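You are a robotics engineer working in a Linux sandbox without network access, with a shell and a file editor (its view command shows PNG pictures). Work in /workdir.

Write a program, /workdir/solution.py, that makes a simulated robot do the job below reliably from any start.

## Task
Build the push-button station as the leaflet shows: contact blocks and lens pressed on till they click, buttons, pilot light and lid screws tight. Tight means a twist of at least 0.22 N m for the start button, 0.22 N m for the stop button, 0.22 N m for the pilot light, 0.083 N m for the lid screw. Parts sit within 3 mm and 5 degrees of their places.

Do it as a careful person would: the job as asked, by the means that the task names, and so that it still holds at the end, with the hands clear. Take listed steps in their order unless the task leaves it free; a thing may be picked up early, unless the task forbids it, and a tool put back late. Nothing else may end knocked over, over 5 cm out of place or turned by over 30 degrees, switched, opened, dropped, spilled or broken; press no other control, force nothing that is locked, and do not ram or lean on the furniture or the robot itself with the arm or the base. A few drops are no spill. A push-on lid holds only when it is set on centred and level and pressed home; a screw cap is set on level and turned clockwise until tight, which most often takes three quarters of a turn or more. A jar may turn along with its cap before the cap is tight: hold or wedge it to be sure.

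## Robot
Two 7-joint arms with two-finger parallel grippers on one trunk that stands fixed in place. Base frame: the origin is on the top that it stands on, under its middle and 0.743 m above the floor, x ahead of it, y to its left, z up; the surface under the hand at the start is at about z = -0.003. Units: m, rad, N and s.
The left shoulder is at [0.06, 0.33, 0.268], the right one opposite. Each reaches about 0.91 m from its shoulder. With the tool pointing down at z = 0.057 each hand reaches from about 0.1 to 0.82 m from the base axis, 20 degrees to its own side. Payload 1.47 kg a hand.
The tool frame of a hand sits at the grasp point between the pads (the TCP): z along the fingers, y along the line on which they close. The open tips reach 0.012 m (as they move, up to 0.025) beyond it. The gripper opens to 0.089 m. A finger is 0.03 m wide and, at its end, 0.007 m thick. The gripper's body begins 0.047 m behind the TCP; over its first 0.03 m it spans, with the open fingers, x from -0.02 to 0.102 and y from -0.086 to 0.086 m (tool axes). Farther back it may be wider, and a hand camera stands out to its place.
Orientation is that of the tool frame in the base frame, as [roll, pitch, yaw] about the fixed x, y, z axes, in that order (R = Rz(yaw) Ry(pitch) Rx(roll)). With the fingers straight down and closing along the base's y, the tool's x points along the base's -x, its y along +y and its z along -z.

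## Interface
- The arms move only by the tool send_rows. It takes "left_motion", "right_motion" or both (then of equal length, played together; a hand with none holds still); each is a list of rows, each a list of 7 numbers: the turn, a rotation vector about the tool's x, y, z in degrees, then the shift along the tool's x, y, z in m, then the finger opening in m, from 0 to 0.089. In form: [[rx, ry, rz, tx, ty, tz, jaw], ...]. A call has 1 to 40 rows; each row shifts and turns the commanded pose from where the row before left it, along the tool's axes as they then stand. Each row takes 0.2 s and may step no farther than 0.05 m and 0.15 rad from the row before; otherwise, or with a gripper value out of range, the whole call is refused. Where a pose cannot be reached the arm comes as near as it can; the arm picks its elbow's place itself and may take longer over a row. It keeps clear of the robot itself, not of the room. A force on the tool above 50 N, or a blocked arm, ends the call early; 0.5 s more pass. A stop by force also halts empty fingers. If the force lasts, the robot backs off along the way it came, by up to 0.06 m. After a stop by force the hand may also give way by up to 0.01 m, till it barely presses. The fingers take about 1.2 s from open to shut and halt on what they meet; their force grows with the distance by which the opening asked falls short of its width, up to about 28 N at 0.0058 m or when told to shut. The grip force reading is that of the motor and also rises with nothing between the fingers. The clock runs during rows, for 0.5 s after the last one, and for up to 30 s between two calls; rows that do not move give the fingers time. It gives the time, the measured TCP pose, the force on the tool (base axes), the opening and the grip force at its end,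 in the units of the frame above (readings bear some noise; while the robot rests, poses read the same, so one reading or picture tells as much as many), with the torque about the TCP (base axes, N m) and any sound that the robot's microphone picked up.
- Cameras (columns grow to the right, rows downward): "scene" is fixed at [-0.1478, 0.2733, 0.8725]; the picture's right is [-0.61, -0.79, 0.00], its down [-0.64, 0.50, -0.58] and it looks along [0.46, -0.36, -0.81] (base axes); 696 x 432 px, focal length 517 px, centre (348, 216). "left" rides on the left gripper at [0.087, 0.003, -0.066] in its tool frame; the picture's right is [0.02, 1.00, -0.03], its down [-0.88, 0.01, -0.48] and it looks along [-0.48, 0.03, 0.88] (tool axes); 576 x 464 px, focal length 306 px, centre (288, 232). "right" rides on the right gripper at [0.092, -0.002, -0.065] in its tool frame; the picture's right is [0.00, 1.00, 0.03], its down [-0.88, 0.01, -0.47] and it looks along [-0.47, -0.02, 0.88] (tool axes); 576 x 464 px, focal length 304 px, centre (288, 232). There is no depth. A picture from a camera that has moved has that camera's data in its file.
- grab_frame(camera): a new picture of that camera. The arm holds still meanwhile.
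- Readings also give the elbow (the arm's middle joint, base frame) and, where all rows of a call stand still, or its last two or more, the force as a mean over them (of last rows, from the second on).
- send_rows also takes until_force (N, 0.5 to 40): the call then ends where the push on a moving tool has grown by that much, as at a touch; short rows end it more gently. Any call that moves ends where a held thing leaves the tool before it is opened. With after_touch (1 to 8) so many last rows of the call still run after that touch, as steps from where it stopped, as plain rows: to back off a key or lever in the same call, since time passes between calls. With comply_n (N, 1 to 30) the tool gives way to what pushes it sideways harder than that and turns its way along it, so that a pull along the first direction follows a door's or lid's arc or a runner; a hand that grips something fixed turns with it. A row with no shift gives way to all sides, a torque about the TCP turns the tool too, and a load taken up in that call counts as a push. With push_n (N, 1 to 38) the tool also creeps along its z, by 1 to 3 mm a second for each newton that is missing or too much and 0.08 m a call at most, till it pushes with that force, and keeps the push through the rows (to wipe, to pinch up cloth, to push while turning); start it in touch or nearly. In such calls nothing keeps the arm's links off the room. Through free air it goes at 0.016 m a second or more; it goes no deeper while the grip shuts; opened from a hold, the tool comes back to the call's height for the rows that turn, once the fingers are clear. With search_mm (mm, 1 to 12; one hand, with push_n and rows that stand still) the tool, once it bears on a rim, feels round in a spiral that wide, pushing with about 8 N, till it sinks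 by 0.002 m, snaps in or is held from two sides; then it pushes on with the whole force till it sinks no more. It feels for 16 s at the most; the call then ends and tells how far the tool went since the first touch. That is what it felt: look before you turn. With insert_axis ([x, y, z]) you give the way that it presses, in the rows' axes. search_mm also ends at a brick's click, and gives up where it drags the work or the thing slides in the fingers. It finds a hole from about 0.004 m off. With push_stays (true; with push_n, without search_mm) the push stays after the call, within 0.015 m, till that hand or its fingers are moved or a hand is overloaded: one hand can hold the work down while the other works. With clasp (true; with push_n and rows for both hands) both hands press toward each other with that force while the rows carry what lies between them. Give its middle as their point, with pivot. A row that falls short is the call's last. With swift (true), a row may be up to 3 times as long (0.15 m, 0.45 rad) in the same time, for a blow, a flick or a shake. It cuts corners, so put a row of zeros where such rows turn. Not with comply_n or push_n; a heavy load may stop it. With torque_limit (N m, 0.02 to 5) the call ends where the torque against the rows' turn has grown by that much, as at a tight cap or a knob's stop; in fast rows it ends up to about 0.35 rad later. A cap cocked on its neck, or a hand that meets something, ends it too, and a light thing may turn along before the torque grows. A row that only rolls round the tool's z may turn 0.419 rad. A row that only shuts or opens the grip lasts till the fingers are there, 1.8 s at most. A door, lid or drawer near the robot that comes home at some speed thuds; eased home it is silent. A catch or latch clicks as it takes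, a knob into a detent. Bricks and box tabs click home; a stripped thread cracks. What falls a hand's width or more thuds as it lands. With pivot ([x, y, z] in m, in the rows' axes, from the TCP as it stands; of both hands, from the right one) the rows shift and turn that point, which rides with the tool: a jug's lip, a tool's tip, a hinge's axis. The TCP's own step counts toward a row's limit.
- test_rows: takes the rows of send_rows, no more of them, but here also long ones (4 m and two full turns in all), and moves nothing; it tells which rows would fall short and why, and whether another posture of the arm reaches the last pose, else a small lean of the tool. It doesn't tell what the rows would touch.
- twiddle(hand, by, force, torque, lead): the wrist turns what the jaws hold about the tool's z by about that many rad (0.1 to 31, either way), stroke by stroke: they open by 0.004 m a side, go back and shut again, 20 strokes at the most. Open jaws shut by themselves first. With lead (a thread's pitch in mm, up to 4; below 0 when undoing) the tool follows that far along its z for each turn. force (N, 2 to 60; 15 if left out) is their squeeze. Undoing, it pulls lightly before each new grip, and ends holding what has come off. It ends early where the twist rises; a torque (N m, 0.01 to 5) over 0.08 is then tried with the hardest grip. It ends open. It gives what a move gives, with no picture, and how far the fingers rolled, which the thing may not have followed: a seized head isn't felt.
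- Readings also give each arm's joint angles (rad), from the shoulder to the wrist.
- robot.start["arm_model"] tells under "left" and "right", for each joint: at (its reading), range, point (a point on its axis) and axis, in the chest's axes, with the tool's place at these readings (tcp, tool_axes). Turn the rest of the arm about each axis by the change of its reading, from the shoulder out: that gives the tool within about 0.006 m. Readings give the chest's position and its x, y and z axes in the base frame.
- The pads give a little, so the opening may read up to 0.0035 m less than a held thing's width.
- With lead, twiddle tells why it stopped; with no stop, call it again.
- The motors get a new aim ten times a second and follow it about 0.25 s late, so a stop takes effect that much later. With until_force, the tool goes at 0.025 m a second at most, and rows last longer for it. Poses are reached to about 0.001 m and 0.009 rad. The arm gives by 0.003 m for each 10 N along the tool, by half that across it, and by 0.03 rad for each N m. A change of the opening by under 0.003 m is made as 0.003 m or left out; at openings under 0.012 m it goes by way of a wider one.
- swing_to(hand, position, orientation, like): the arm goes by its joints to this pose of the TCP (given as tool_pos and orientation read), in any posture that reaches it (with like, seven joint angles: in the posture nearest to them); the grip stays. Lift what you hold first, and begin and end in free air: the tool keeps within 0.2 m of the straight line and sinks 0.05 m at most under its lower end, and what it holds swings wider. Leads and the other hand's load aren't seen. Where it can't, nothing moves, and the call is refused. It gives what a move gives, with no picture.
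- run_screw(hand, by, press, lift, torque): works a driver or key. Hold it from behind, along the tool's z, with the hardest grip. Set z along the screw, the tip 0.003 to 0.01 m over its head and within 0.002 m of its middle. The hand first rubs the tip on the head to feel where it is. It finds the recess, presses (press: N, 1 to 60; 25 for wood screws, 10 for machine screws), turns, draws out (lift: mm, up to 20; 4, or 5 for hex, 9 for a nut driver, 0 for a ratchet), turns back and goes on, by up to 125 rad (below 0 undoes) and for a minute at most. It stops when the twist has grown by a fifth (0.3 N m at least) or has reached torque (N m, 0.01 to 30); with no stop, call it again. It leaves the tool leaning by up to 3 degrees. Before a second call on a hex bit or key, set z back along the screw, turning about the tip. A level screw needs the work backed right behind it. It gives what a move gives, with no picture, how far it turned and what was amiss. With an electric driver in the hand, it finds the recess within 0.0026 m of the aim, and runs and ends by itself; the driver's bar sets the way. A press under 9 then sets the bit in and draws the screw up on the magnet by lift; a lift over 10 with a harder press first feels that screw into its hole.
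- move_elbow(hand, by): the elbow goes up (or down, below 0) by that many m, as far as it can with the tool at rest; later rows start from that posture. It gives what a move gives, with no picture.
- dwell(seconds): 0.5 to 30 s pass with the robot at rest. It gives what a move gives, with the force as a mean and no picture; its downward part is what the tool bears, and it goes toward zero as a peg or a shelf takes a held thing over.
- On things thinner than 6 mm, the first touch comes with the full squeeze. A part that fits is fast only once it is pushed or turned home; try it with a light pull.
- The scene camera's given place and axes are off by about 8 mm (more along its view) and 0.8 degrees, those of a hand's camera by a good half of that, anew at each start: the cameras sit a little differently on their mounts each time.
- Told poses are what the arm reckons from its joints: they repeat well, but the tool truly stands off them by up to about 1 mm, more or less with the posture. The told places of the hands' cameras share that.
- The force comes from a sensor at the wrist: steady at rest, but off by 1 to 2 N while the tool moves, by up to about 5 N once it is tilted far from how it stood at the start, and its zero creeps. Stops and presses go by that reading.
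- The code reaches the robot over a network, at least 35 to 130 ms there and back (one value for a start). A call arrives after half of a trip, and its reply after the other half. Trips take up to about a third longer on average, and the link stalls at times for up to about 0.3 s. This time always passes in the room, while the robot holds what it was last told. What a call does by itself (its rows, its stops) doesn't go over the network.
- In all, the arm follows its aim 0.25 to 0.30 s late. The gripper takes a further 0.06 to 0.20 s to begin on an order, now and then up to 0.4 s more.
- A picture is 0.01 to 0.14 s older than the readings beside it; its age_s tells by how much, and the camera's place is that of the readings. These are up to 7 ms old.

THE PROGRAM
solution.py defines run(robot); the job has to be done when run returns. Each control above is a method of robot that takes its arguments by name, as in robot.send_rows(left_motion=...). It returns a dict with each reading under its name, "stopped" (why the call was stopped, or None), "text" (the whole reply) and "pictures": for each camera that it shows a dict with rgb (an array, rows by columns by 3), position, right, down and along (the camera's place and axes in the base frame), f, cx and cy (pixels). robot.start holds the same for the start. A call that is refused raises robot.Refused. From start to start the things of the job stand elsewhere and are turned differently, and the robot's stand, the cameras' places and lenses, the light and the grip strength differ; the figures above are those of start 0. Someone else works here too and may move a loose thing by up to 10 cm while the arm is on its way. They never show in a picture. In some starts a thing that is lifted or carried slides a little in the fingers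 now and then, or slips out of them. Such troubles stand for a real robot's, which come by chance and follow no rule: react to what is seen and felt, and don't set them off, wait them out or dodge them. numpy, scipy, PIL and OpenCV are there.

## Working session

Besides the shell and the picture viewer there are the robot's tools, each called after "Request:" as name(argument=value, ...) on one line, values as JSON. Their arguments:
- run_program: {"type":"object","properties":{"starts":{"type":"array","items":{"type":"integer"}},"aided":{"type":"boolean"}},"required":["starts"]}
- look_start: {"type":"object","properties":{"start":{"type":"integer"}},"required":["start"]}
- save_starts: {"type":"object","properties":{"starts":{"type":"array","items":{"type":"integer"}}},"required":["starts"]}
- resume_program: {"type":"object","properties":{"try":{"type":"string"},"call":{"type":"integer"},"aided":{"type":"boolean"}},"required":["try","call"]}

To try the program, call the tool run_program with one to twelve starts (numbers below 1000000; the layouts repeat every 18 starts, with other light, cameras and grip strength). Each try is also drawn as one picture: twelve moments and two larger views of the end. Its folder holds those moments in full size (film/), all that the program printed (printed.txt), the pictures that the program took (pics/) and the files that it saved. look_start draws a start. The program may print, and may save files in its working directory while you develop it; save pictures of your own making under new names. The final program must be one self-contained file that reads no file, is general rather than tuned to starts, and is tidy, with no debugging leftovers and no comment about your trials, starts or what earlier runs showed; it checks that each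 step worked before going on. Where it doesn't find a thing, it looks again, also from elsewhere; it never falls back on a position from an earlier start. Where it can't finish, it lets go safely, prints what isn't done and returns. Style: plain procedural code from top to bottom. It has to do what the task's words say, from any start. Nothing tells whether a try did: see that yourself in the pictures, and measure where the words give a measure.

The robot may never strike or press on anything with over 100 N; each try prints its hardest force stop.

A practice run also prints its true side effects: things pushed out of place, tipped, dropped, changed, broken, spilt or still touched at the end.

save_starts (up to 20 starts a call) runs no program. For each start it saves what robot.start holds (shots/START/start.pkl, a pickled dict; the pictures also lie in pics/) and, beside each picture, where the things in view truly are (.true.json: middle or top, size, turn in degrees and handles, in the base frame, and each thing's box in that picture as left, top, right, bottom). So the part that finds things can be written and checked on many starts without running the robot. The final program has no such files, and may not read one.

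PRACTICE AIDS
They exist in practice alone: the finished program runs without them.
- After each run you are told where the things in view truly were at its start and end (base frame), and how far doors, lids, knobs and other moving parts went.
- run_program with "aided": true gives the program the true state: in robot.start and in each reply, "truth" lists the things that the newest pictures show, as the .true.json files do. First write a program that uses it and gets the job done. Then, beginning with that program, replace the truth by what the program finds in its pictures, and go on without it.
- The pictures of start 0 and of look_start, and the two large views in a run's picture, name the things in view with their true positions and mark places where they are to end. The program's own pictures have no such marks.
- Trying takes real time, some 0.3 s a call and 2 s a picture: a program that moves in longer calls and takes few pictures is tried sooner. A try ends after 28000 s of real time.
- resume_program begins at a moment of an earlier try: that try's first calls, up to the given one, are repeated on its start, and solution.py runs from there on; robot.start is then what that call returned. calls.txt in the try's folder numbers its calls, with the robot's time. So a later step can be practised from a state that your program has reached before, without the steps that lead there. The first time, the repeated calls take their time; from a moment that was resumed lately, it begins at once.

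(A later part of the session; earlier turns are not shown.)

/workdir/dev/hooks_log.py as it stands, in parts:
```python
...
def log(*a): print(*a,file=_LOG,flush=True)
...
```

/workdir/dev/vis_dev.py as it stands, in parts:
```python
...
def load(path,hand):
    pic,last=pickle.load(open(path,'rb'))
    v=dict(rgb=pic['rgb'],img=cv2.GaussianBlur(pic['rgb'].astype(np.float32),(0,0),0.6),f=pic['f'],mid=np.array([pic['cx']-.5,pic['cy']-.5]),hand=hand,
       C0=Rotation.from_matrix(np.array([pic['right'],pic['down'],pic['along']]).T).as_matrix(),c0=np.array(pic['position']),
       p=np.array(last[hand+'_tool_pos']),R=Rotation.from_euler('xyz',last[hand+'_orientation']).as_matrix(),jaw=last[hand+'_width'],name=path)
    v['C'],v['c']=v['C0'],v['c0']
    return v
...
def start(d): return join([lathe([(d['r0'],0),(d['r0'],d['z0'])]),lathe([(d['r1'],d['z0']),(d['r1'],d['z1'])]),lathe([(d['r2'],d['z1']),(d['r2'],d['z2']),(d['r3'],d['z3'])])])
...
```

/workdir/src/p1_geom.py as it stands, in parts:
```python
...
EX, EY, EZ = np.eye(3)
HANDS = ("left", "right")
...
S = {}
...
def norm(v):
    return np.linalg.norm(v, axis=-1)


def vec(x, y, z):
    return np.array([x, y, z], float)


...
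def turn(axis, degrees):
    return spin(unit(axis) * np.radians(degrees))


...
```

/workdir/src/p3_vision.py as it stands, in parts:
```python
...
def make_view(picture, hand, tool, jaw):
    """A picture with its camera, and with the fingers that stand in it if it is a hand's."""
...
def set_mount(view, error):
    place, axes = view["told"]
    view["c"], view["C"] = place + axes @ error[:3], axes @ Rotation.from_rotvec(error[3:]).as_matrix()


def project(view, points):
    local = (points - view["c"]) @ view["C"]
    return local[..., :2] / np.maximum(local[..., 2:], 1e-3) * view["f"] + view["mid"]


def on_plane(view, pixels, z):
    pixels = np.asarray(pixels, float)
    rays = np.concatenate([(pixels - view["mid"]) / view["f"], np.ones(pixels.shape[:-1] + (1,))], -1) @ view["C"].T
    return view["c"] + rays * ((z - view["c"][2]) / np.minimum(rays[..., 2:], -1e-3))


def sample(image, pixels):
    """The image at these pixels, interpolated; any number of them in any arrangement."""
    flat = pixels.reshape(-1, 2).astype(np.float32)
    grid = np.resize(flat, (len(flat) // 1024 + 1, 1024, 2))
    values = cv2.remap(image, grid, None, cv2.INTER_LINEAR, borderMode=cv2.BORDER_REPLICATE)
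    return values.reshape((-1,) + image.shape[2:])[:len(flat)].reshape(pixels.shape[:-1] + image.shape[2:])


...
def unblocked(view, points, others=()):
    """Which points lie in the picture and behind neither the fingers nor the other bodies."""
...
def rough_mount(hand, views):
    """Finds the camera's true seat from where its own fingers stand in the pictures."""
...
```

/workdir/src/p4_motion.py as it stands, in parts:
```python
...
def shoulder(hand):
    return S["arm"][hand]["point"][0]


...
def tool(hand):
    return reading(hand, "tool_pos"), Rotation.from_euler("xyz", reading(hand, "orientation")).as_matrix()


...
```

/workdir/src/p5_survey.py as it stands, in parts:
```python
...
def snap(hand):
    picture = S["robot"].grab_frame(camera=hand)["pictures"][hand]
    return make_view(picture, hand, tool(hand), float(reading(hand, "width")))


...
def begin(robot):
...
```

```bash
cd /workdir; cut -c1-330 runs/009_start11/log.txt | grep -v snap | sed -n 1,32p | cut -c1-260 | awk '{print}' | grep -n -i -B1 'stop\|REF' | head -30
```

```text
3-3 6.2 swing_to r 0 {'position': [0.12, -0.67, 0.348]} [119.5, -669.9, 348.0] F [0.1, 0.1, -0.1] T [0.0, 0.0, 0.01] w 0.0887 g 0.0 q [-1.4, -0.4, -0.0, 2.1, -0.0, 1.5, 0.0]
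4:4 9.7 swing_to l 0 {'position': [0.253, 0.515, 0.315]} [481.0, 242.7, 353.2] F [0.1, -0.4, 0.0] T [0.03, 0.02, 0.01] w 0.0887 g 0.2 q [0.4, -0.0, -0.1, 1.7, -0.2, 1.6, -0.3] stops so far: 1, the hardest at 50 N stopped (left hand): the force on the tool passed
5:5 10.9 swing_to l 0 {'position': [0.371, 0.498, 0.315]} [474.1, 263.1, 362.6] F [-0.4, -1.5, 0.4] T [0.09, 0.01, 0.02] w 0.0853 g 0.7 q [0.3, -0.2, -0.1, 1.9, -0.2, 1.5, -0.2] stops so far: 2, the hardest at 61 N stopped (left hand): the force on the tool pass
6:6 12.1 swing_to l 0 {'position': [0.551, 0.458, 0.315]} [483.2, 261.6, 359.8] F [-4.3, -4.2, -1.2] T [0.14, -0.01, 0.16] w 0.0828 g 0.1 q [0.3, -0.2, -0.1, 1.9, -0.2, 1.4, -0.0] stops so far: 3, the hardest at 76 N stopped (left hand): the force on the tool pa
7:7 13.3 swing_to l 0 {'position': [0.627, 0.305, 0.315]} [500.7, 250.8, 360.2] F [-2.4, -2.0, 0.5] T [0.13, 0.02, 0.12] w 0.0793 g 0.1 q [0.3, -0.2, -0.0, 2.0, -0.2, 1.3, 0.0] stops so far: 4, the hardest at 76 N stopped (left hand): the force on the tool passe
8:8 15.1 send_rows l 5 {} [576.3, 130.9, 314.2] F [1.2, 0.0, -0.1] T [0.01, 0.17, -0.09] w 0.0887 g 0.1 q [0.4, -0.1, -0.1, 2.1, 0.1, 0.7, -0.3] stops so far: 4, the hardest at 76 N
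9:10 16.8 swing_to l 0 {'position': [0.377, 0.131, 0.315]} [376.5, 131.4, 315.0] F [1.1, -0.1, 0.1] T [0.02, 0.15, -0.07] w 0.0887 g 0.1 q [0.6, -0.7, 0.0, 2.6, -0.0, 0.8, 0.1] stops so far: 4, the hardest at 76 N
10:12 18.5 swing_to l 0 {'position': [0.387, 0.315, 0.315]} [386.6, 315.7, 314.6] F [1.3, 0.0, -0.6] T [-0.01, 0.13, -0.03] w 0.0887 g 0.1 q [0.1, -0.9, 0.0, 2.7, -0.0, 0.9, 0.1] stops so far: 4, the hardest at 76 N
11:14 20.7 swing_to l 0 {'position': [0.291, 0.343, 0.315]} [351.6, 335.8, 299.8] F [-1.2, -0.7, -0.3] T [0.05, -0.08, 0.0] w 0.0887 g 0.0 q [-0.1, -1.0, 0.1, 2.7, 0.1, 1.1, -0.6] stops so far: 5, the hardest at 76 N stopped (left hand): the force on the tool pas
12:15 21.6 send_rows l 1 {} [351.6, 335.0, 312.0] F [-2.6, -2.7, -2.8] T [0.04, -0.09, 0.16] w 0.0885 g 0.0 q [-0.1, -0.9, 0.0, 2.6, 0.1, 1.2, -0.6] stops so far: 5, the hardest at 76 N
13:16 24.5 swing_to l 0 {'position': [0.273, 0.095, 0.315]} [273.0, 94.6, 314.7] F [-0.8, 0.2, 1.0] T [0.0, -0.18, 0.02] w 0.0887 g 0.0 q [0.6, -0.2, 0.0, 2.0, 0.3, 1.7, -2.5] stops so far: 5, the hardest at 76 N
14:18 26.1 send_rows l 1 {} [272.7, 94.4, 314.6] F [-0.8, 0.2, 0.9] T [0.0, -0.17, 0.03] w 0.05 g 0.0 q [0.6, -0.2, 0.0, 2.0, 0.3, 1.7, -2.5] stops so far: 5, the hardest at 76 N
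15:20 27.6 send_rows l 1 {} [272.7, 94.4, 314.6] F [-1.0, 0.2, 0.9] T [-0.01, -0.19, 0.02] w 0.0147 g 0.1 q [0.6, -0.2, 0.0, 2.0, 0.3, 1.7, -2.5] stops so far: 5, the hardest at 76 N
16:22 29.6 send_rows l 1 {} [272.3, 94.7, 315.2] F [-1.0, 0.2, 0.8] T [-0.01, -0.19, 0.03] w 0.0887 g 0.1 q [0.6, -0.2, 0.0, 2.0, 0.3, 1.7, -2.5] stops so far: 5, the hardest at 76 N
17:23 31.6 swing_to l 0 {'position': [0.12, 0.67, 0.348]} [379.7, 284.3, 319.6] F [-0.6, 0.4, 0.6] T [-0.01, -0.11, 0.03] w 0.0887 g 0.0 q [0.0, -0.3, -0.0, 2.1, 0.2, 1.7, -1.7] the left wrist leant on something, up to 107 N stops so far: 6, the hardest at 76 N s
18:24 35.4 swing_to r 0 {'position': [0.248, -0.524, 0.312]} [247.8, -523.9, 312.5] F [0.7, 0.2, 0.0] T [-0.07, 0.06, 0.1] w 0.0887 g 0.1 q [-0.6, -0.4, 0.0, 2.2, -0.3, 1.8, 2.6] the left wrist leant on something, up to 14 N stops so far: 6, the hardest at 76 N
19:26 39.1 swing_to r 0 {'position': [0.38, -0.493, 0.312]} [380.5, -492.6, 312.4] F [-0.3, -0.1, -0.3] T [0.04, -0.02, -0.02] w 0.0887 g 0.1 q [-0.4, -0.8, -0.0, 2.6, -0.0, 0.8, 0.1] the left wrist leant on something, up to 14 N stops so far: 6, the hardest at 7
20:28 40.9 swing_to r 0 {'position': [0.56, -0.453, 0.312]} [560.3, -452.3, 312.0] F [-0.4, 0.1, -0.3] T [0.02, -0.04, -0.04] w 0.0887 g 0.0 q [-0.2, -0.2, 0.0, 2.2, -0.2, 0.7, 0.5] the left wrist leant on something, up to 13 N stops so far: 6, the hardest at 76 
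21:30 43.1 swing_to r 0 {'position': [0.632, -0.296, 0.312]} [631.2, -297.8, 312.5] F [-0.8, 0.0, 0.0] T [0.03, -0.07, -0.05] w 0.0887 g 0.0 q [-0.0, -0.0, 0.1, 2.0, -0.0, 0.7, 0.1] the left wrist leant on something, up to 13 N stops so far: 6, the hardest at 76 
22:32 45.2 swing_to r 0 {'position': [0.577, -0.121, 0.312]} [577.3, -122.3, 311.7] F [-1.1, -0.1, 0.3] T [0.01, -0.14, -0.09] w 0.0887 g 0.0 q [0.4, -0.1, 0.0, 2.1, 0.1, 0.7, -0.2] the left wrist leant on something, up to 16 N stops so far: 6, the hardest at 76 
23:34 47.8 swing_to r 0 {'position': [0.377, -0.121, 0.312]} [377.0, -120.8, 312.3] F [-1.0, 0.1, 0.3] T [-0.01, -0.11, -0.1] w 0.0887 g 0.0 q [0.6, -0.7, 0.0, 2.6, -0.0, 0.8, 0.1] the left wrist leant on something, up to 15 N stops so far: 6, the hardest at 76 N
24:36 49.3 swing_to r 0 {'position': [0.392, -0.306, 0.312]} [392.1, -306.6, 312.5] F [-0.5, 0.2, -0.3] T [0.03, -0.04, -0.06] w 0.0887 g 0.1 q [0.1, -0.9, 0.0, 2.7, -0.0, 0.9, 0.1] the left wrist leant on something, up to 13 N stops so far: 6, the hardest at 76 
25:38 53.2 swing_to r 0 {'position': [0.281, -0.343, 0.315]} [281.3, -343.1, 314.9] F [-0.3, 0.2, 0.6] T [-0.12, -0.11, 0.04] w 0.0887 g 0.1 q [-0.3, -0.6, -0.1, 2.3, 0.3, 1.8, -2.5] the left wrist leant on something, up to 12 N stops so far: 6, the hardest at 76
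26:39 54.0 send_rows r 1 {} [281.5, -343.4, 312.6] F [-0.4, 0.1, 0.6] T [-0.1, -0.1, 0.03] w 0.0887 g 0.1 q [-0.3, -0.6, -0.1, 2.3, 0.3, 1.8, -2.5] the left wrist leant on something, up to 11 N stops so far: 6, the hardest at 76 N
27:41 56.1 swing_to r 0 {'position': [0.268, -0.104, 0.312]} [268.3, -102.6, 312.4] F [1.0, 0.5, 0.1] T [-0.09, 0.11, 0.13] w 0.0887 g 0.1 q [0.6, -0.3, 0.0, 2.1, 0.3, 1.7, -2.5] the left wrist leant on something, up to 11 N stops so far: 6, the hardest at 76 N
28:43 57.6 send_rows r 1 {} [268.8, -103.9, 312.1] F [0.8, 0.3, 0.1] T [-0.08, 0.07, 0.11] w 0.05 g 0.1 q [0.6, -0.3, -0.0, 2.1, 0.3, 1.7, -2.6] the left wrist leant on something, up to 11 N stops so far: 6, the hardest at 76 N
29:45 59.2 send_rows r 1 {} [268.7, -103.9, 312.1] F [0.8, 0.3, 0.2] T [-0.08, 0.06, 0.11] w 0.0147 g 0.2 q [0.6, -0.3, -0.0, 2.1, 0.3, 1.7, -2.6] the left wrist leant on something, up to 11 N stops so far: 6, the hardest at 76 N
30:47 61.3 send_rows r 1 {} [268.6, -104.0, 312.1] F [0.6, 0.3, 0.1] T [-0.08, 0.05, 0.1] w 0.0887 g 0.0 q [0.6, -0.3, -0.0, 2.1, 0.3, 1.7, -2.6] the left wrist leant on something, up to 11 N stops so far: 6, the hardest at 76 N
```

View /workdir/runs/009_start11/film.png

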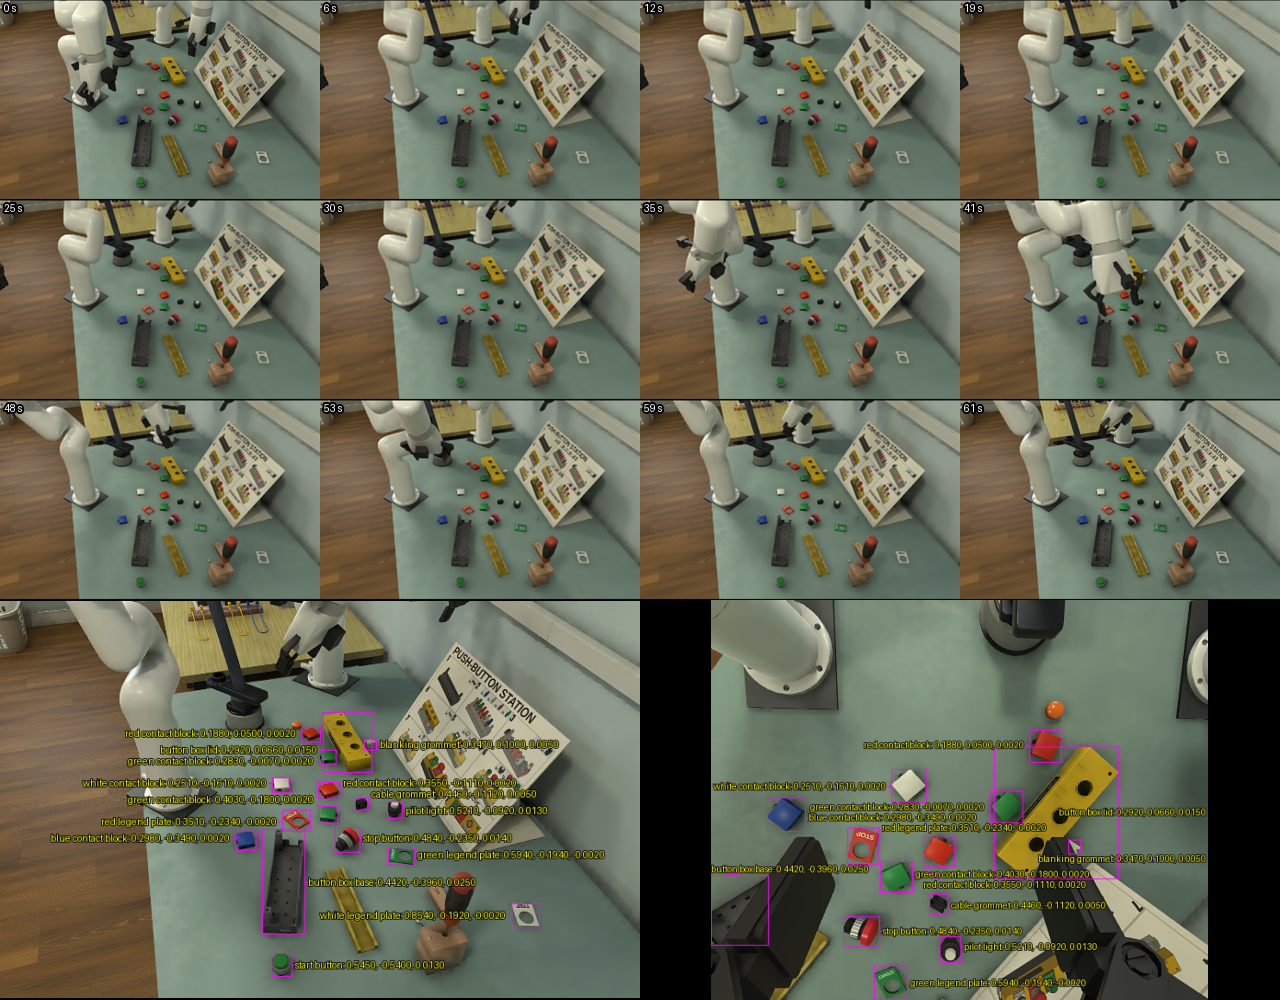

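```bash
cd /workdir; cat > dev/off.py <<'EOF'
import pickle,glob,os,sys,time
for f in ('p1_geom','p2_parts','p3_vision','p4_motion','p5_survey'):
    exec(compile(open('/workdir/src/%s.py'%f).read(),f,'exec'))
class Rb: pass
def load_run(d,start=None):
    r=Rb(); r.start=pickle.load(open(start or d+'/start.pkl','rb')); begin(r)
    vs=[]
    for f in sorted(glob.glob(d+'/v*.pkl')):
        v=make_view(*pickle.load(open(f,'rb'))); v['name']=f[-8:-4]
        t=f[:-9]+'t'+f[-8:]
        if os.path.exists(t): v['truth']=pickle.load(open(t,'rb'))
        vs.append(v)
    return vs
RUNS={0:'/workdir/runs/007_start0',**{k:'/workdir/runs/009_start%d'%k for k in (1,2,3,4,5,6,7,11,12,13,14,17)}}
def sheet(ims,name,W=1400):
    rows=[[]]
    for im in ims:
        im=im[:,:W]
        if im.ndim==2: im=np.dstack([im]*3)
        if sum(i.shape[1] for i in rows[-1])+im.shape[1]>W: rows.append([])
        rows[-1].append(im)
    out=[]
    for r in rows:
        H=max(i.shape[0] for i in r); r=np.hstack([cv2.copyMakeBorder(i,0,H-i.shape[0],0,0,0) for i in r]); out.append(cv2.copyMakeBorder(r,0,0,0,W-r.shape[1],0))
    cv2.imwrite('/workdir/v/'+name+'.png',np.vstack(out)[:,:,::-1])
EOF
cat > dev/o1.py <<'EOF'
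exec(open('/workdir/dev/off.py').read())
ims=[]
g=0.0056
X,Y=np.meshgrid(np.arange(1.15,-0.25,-g),np.arange(0.98,-0.98,-g),indexing='ij'); P=np.dstack([X,Y,0*X-0.005])
for k,d in RUNS.items():
    if k==0: continue
    vs=load_run(d); best=np.full(X.shape,9.); im=np.zeros(X.shape+(3,),np.uint8)
    for v in vs:
        if v['jaw']<0.07: continue
        ok=unblocked(v,P.reshape(-1,3)).reshape(X.shape); dist=norm(P-v['c']); ok&=dist<best
        im[ok]=sample(v['rgb'],project(v,P))[ok]; best[ok]=dist[ok]
    for h in HANDS:
        for p,c in ((shoulder(h),(255,0,255)),(tool(h)[0],(255,255,0))): cv2.circle(im,(int((0.98-p[1])/g),int((1.15-p[0])/g)),3,c,-1)
    cv2.putText(im,str(k),(3,14),0,0.5,(255,255,0),1); ims.append(im)
sheet(ims,'a',1404)
ims=[]
for k in range(18):
    s=pickle.load(open('/workdir/shots/%d/start.pkl'%k,'rb'))
    im=np.hstack([cv2.resize(s['pictures'][c]['rgb'],(w,112),interpolation=cv2.INTER_AREA) for c,w in (('scene',180),('left',140),('right',140))])
    cv2.putText(im,str(k),(3,14),0,0.5,(255,255,0),1); ims.append(im); print(k,s['left_tool_pos'],s['right_tool_pos'],np.round(s['pictures']['scene']['position'],2))
sheet(ims,'b',1380)
EOF
python dev/o1.py
```

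```text
0 [0.4548, 0.0847, 0.2759] [0.3677, -0.2811, 0.3321] [-0.15  0.27  0.87]
1 [0.4318, 0.4736, 0.2731] [0.4616, 0.0141, 0.2824] [-0.16 -0.28  0.84]
2 [0.3866, 0.0577, 0.3484] [0.4011, -0.3097, 0.3141] [-0.19  0.32  0.87]
3 [0.432, 0.1665, 0.2575] [0.4087, -0.2172, 0.3136] [ 0.02 -0.08  1.09]
4 [0.3836, 0.079, 0.3242] [0.4466, -0.26, 0.3316] [-0.19  0.28  0.87]
5 [0.462, -0.0155, 0.2847] [0.3591, -0.5438, 0.3347] [ 0.04 -1.03  0.7 ]
6 [0.4195, 0.1954, 0.2424] [0.4085, -0.2181, 0.2929] [ 0.06 -0.01  1.07]
7 [0.3534, 0.2996, 0.3458] [0.4626, 0.0012, 0.325] [ 0.08 -0.77  0.66]
8 [0.4624, -0.0082, 0.2923] [0.3788, -0.5169, 0.3249] [-0.16 -0.79  0.68]
9 [0.3899, -0.0312, 0.3253] [0.3822, -0.5122, 0.3462] [-0.19  0.35  0.87]
10 [0.3837, 0.079, 0.336] [0.4619, -0.3449, 0.2823] [-0.24  0.32  0.84]
11 [0.4618, -0.0301, 0.2551] [0.3338, -0.4579, 0.2433] [ 0.84 -0.87  0.8 ]
12 [0.4605, -0.0443, 0.2153] [0.4465, -0.4606, 0.2508] [ 0.02 -0.95  0.62]
13 [0.3578, 0.1606, 0.3355] [0.3468, -0.1817, 0.3345] [0.07 0.78 0.73]
14 [0.5553, 0.0137, 0.2467] [0.4312, -0.3147, 0.2916] [-0.13  0.26  0.91]
15 [0.409, 0.2163, 0.2972] [0.4437, -0.1306, 0.2498] [-0.1   0.01  1.03]
16 [0.3802, 0.2639, 0.2996] [0.4464, -0.1223, 0.2503] [0.05 0.21 1.01]
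17 [0.381, 0.4627, 0.3131] [0.4629, 0.004, 0.3437] [ 0.04 -0.    1.08]
```

View /workdir/v/a.png

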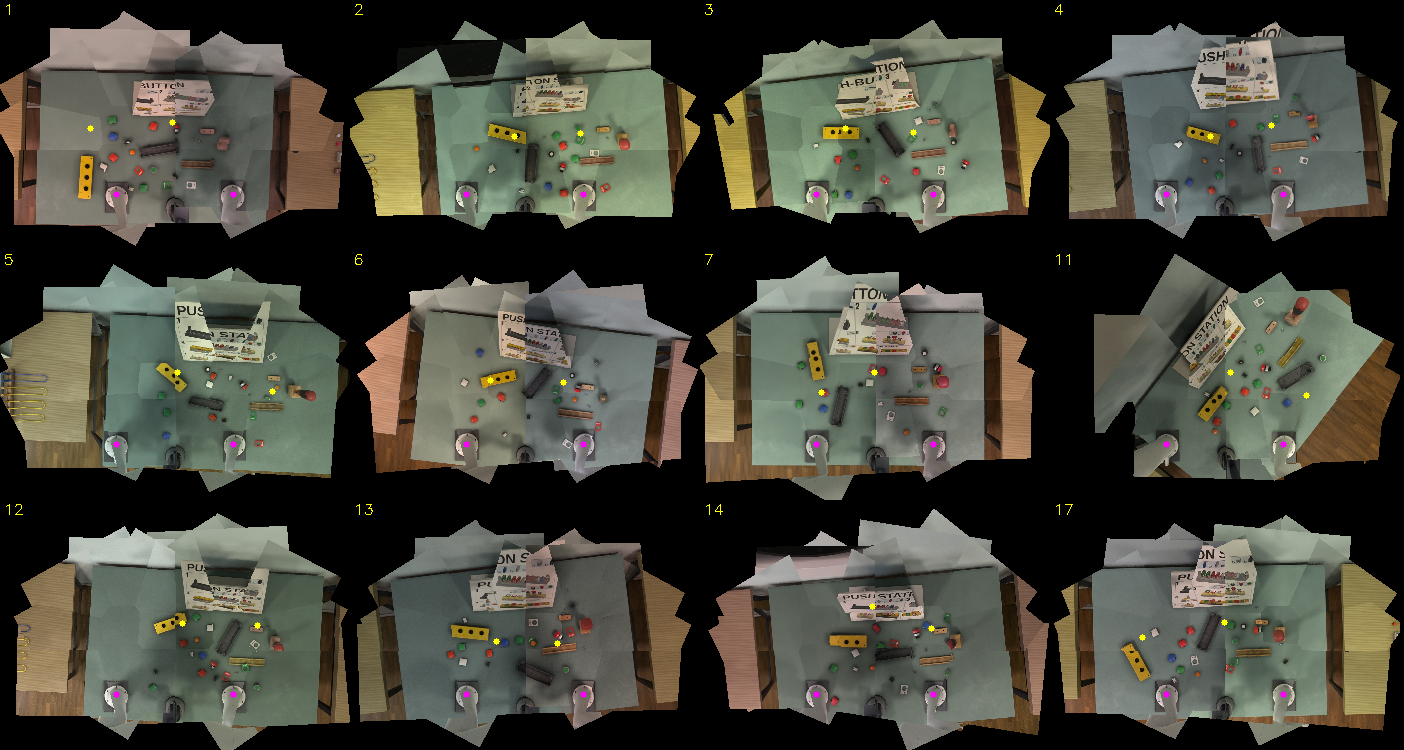

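View /workdir/v/b.png

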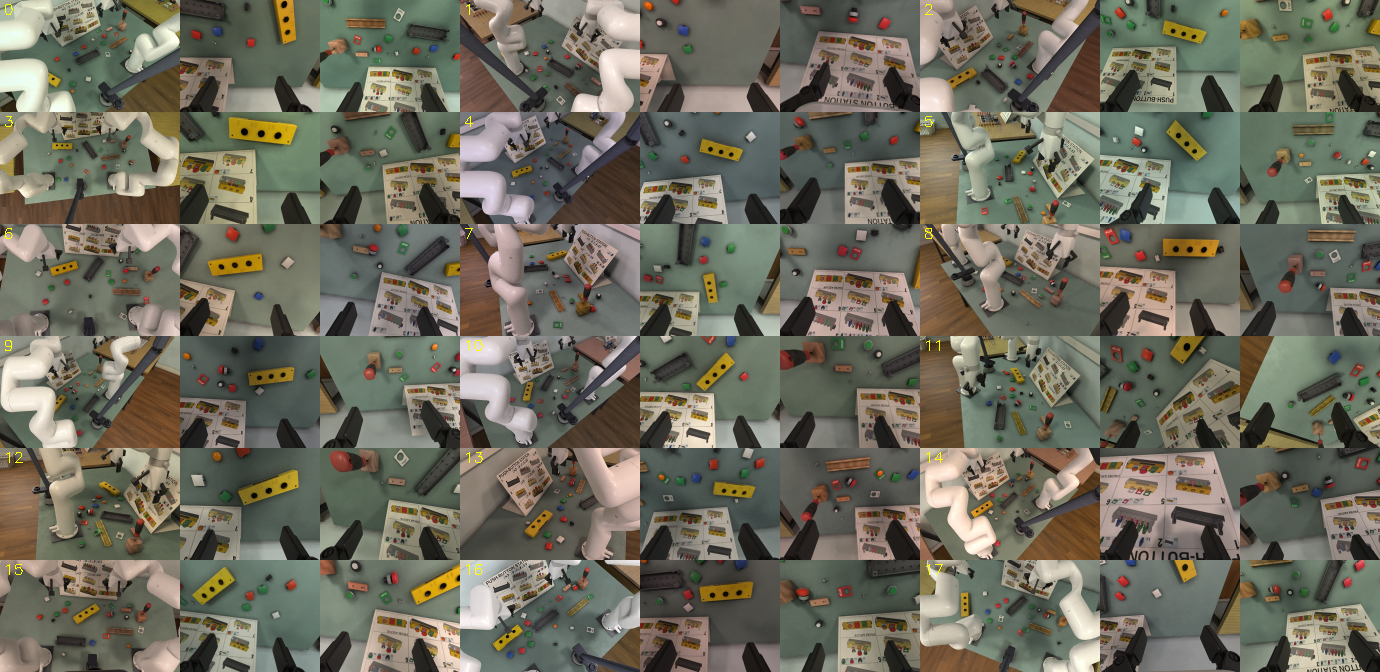

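```bash
cd /workdir
cat > dev/o2.py <<'EOF'
exec(open('/workdir/dev/off.py').read())
def tones(rgb):
    l=np.log(cv2.GaussianBlur(rgb.astype(np.float32),(0,0),1.0)+6)
    return np.dstack([l[...,0]-l[...,1],l[...,2]-l[...,1],l.mean(2)])
ims=[]
for k,i in ((0,4),(0,15),(1,3),(1,6),(4,5),(4,14),(6,3),(6,16),(11,3),(11,12),(13,5),(13,16)):
    vs=load_run(RUNS[k]); v=vs[i]; T=tones(v['rgb'])
    px=np.dstack(np.meshgrid(np.arange(576),np.arange(464))); G=on_plane(v,px,-0.005)
    m=(norm(G[...,:2]-[0.3,0])<0.3)&(px[...,1]<330)
    ref=np.median(T[m],0); print(k,i,np.round(ref,2))
    D=T-ref
    im=np.clip(128+np.dstack([D[...,0]*600,D[...,2]*100,D[...,1]*600]),0,255).astype(np.uint8)
    ims+=[cv2.resize(x,None,fx=0.405,fy=0.405,interpolation=cv2.INTER_AREA) for x in (v['rgb'],im)]
sheet(ims,'a')
EOF
python dev/o2.py
```

```text
0 4 [-0.08 -0.17  4.52]
0 15 [-0.2  -0.18  4.57]
1 3 [ 0.19 -0.08  5.2 ]
1 6 [ 0.03 -0.1   4.56]
4 5 [-0.11 -0.01  4.47]
4 14 [-0.05 -0.05  4.37]
6 3 [ 0.14 -0.18  4.75]
6 16 [-0.06 -0.02  4.62]
11 3 [-0.11 -0.13  4.58]
11 12 [-0.12 -0.16  4.73]
13 5 [-0.11 -0.06  4.29]
13 16 [ 0.   -0.07  4.38]
```

View /workdir/v/a.png

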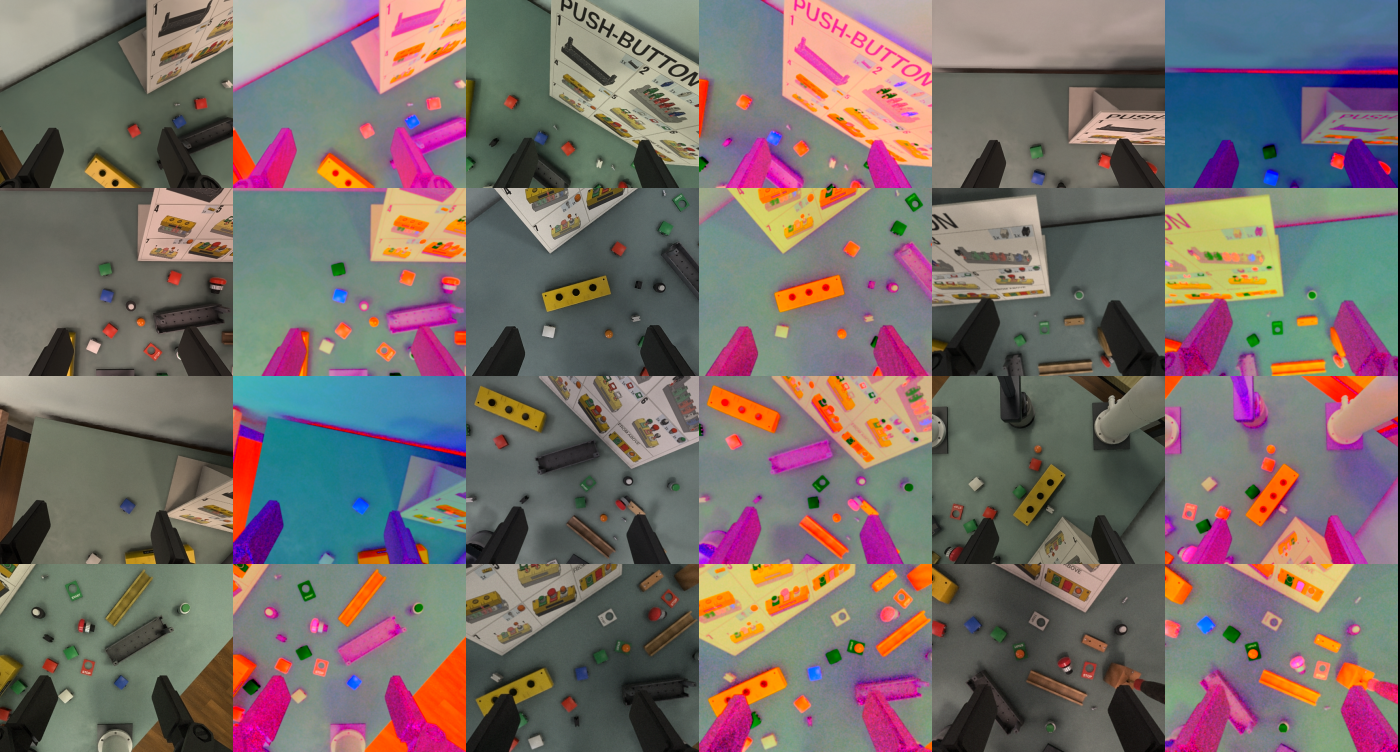

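```bash
cd /workdir; cat > dev/o3.py <<'EOF'
exec(open('/workdir/dev/off.py').read())
def tones(rgb):
    l=np.log(cv2.GaussianBlur(rgb.astype(np.float32),(0,0),0.8)+6)
    return np.dstack([l[...,0]-l[...,1],l[...,2]-l[...,1],l.mean(2)])
st={}; M={}
for k,d in RUNS.items():
    vs=load_run(d); T0={}
    for v in vs:
        for t in v.get('truth',[]): T0[(t['name'],tuple(t['centre']))]=t
    zt=min(t['foot_top_z'][0] for t in T0.values() if t['tilt']==0)
    for h in HANDS:
        hv=[v for v in vs if v['hand']==h]
        rough_mount(h,hv[-4:]); M[k,h]=S['mount'][h].copy()
        for v in hv: set_mount(v,S['mount'][h])
        px=np.dstack(np.meshgrid(np.arange(576),np.arange(464)))
        al=[]
        for v in hv:
            v['T']=tones(v['rgb']); G=on_plane(v,px,zt); al.append(v['T'][(norm(G[...,:2]-[0.3,0])<0.25)&(px[...,1]<300)])
        ref=np.median(np.vstack(al),0)
        for v in hv:
            m=norm(v['T'][...,:2]-ref[:2])<0.07; r=np.median(v['T'][m],0); D=v['T']-r
            st.setdefault('view-ref',[]).append(np.r_[r[:2]-ref[:2],r[2]])
            for t in T0.values():
                c=np.array(t['centre']); c[2]=t['foot_top_z'][1]; R=turn(EZ,t['yaw']); n=t['name']
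                if 'plate' in n: c=c+R@vec(0,-0.009,0)
                if 'lid' in n and 'box' in n: c=c+R@vec(0.075,0,-0.002)
                if 'base' in n: c[2]=zt+0.004
                if 'grommet' in n: c=c+R@vec(0.0045,0,0)
                if 'stop' in n: continue
                if norm(c[:2]-v['c'][:2])<0.25 and unblocked(v,c[None])[0]: st.setdefault(n,[]).append(sample(D,project(v,c[None]))[0])
    print(k,len(T0),[np.round(M[k,h][:3]*1000,1).tolist() for h in HANDS],np.round(ref,2))
for n,a in st.items(): print('%-22s'%n,len(a),*[np.round(np.percentile(a,[3,50,97],axis=0)[:,i],2) for i in range(3)])
EOF
time python dev/o3.py
```

```text
0 17 [[-2.3, -1.7, -3.7], [1.0, -4.7, 0.5]] [-0.21 -0.17  4.48]
1 16 [[-5.6, -0.4, 7.5], [-2.7, 5.7, -7.5]] [-0.04 -0.06  4.37]
2 17 [[-1.7, -2.0, 5.9], [-0.3, 1.7, -11.2]] [-0.13 -0.23  4.62]
3 17 [[0.3, 0.3, 11.7], [-1.0, 1.3, 5.4]] [-0.14 -0.17  4.64]
4 16 [[-2.3, -1.0, 3.7], [-2.3, 4.7, 11.7]] [-0.09 -0.04  4.36]
5 17 [[-5.0, 0.7, -4.2], [0.6, -5.3, -2.6]] [-0.17 -0.15  4.54]
6 17 [[5.3, 2.0, -12.8], [-1.3, -6.4, 1.6]] [-0.07 -0.02  4.62]
7 16 [[0.0, 1.0, 3.8], [1.7, 2.7, 4.3]] [-0.03 -0.06  4.58]
11 16 [[0.0, -3.3, -0.5], [1.0, 2.6, 2.7]] [-0.12 -0.16  4.74]
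12 18 [[-3.7, 2.0, -5.8], [0.7, 5.3, -1.0]] [-0.14 -0.15  4.41]
13 17 [[-3.0, 1.7, 10.1], [-4.7, 1.0, 11.2]] [ 0.   -0.06  4.32]
14 17 [[2.0, -0.3, 4.8], [2.3, -6.3, 7.4]] [-0.07 -0.09  4.39]
17 16 [[-1.3, 0.6, -1.0], [-3.7, 2.6, -2.6]] [-0.13 -0.13  4.59]
view-ref               281 [-0.01 -0.    0.01] [-0.01  0.    0.01] [4.43 4.66 4.87]
red contact block      147 [0.98 1.26 1.49] [-0.47 -0.17  0.22] [-0.58 -0.36  0.07]
blue contact block     68 [-0.36 -0.2  -0.  ] [0.49 0.65 0.77] [-0.48 -0.22  0.08]
button box base        90 [0.09 0.14 0.19] [0.01 0.06 0.09] [-1.   -0.59 -0.18]
cable grommet          88 [0.03 0.13 0.22] [-0.01  0.05  0.12] [-1.4  -1.01 -0.37]
button box lid         67 [0.26 0.33 0.42] [-1.76 -1.16 -0.8 ] [-0.41 -0.11  0.21]
green contact block    151 [-0.81 -0.62 -0.34] [-0.61 -0.49 -0.33] [-0.72 -0.41 -0.04]
amber lens             46 [0.6  0.75 0.94] [-2.13 -0.93 -0.51] [-0.69 -0.3   0.13]
white contact block    73 [0.13 0.15 0.21] [-0.03  0.02  0.06] [0.27 0.5  0.72]
red legend plate       59 [0.79 1.09 1.28] [-0.3  -0.05  0.14] [-0.69 -0.28  0.1 ]
start button           54 [-0.86 -0.65 -0.12] [-0.67 -0.54 -0.2 ] [-0.7  -0.41  0.23]
pilot light            64 [0.12 0.15 0.22] [-0.02  0.03  0.06] [0.28 0.46 0.68]
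green legend plate     64 [-0.67 -0.49  0.28] [-0.62 -0.44 -0.03] [-0.75 -0.43 -0.05]
blanking grommet       84 [0.1  0.14 0.21] [-0.03  0.03  0.05] [-0.13  0.35  0.57]
white legend plate     57 [0.11 0.15 0.22] [-0.01  0.03  0.06] [0.03 0.5  0.72]
lid screw              4 [0.06 0.08 0.11] [0.02 0.03 0.06] [-0.26 -0.15  0.01]
real	0m25.601s
user	0m25.029s
sys	0m1.340s
```

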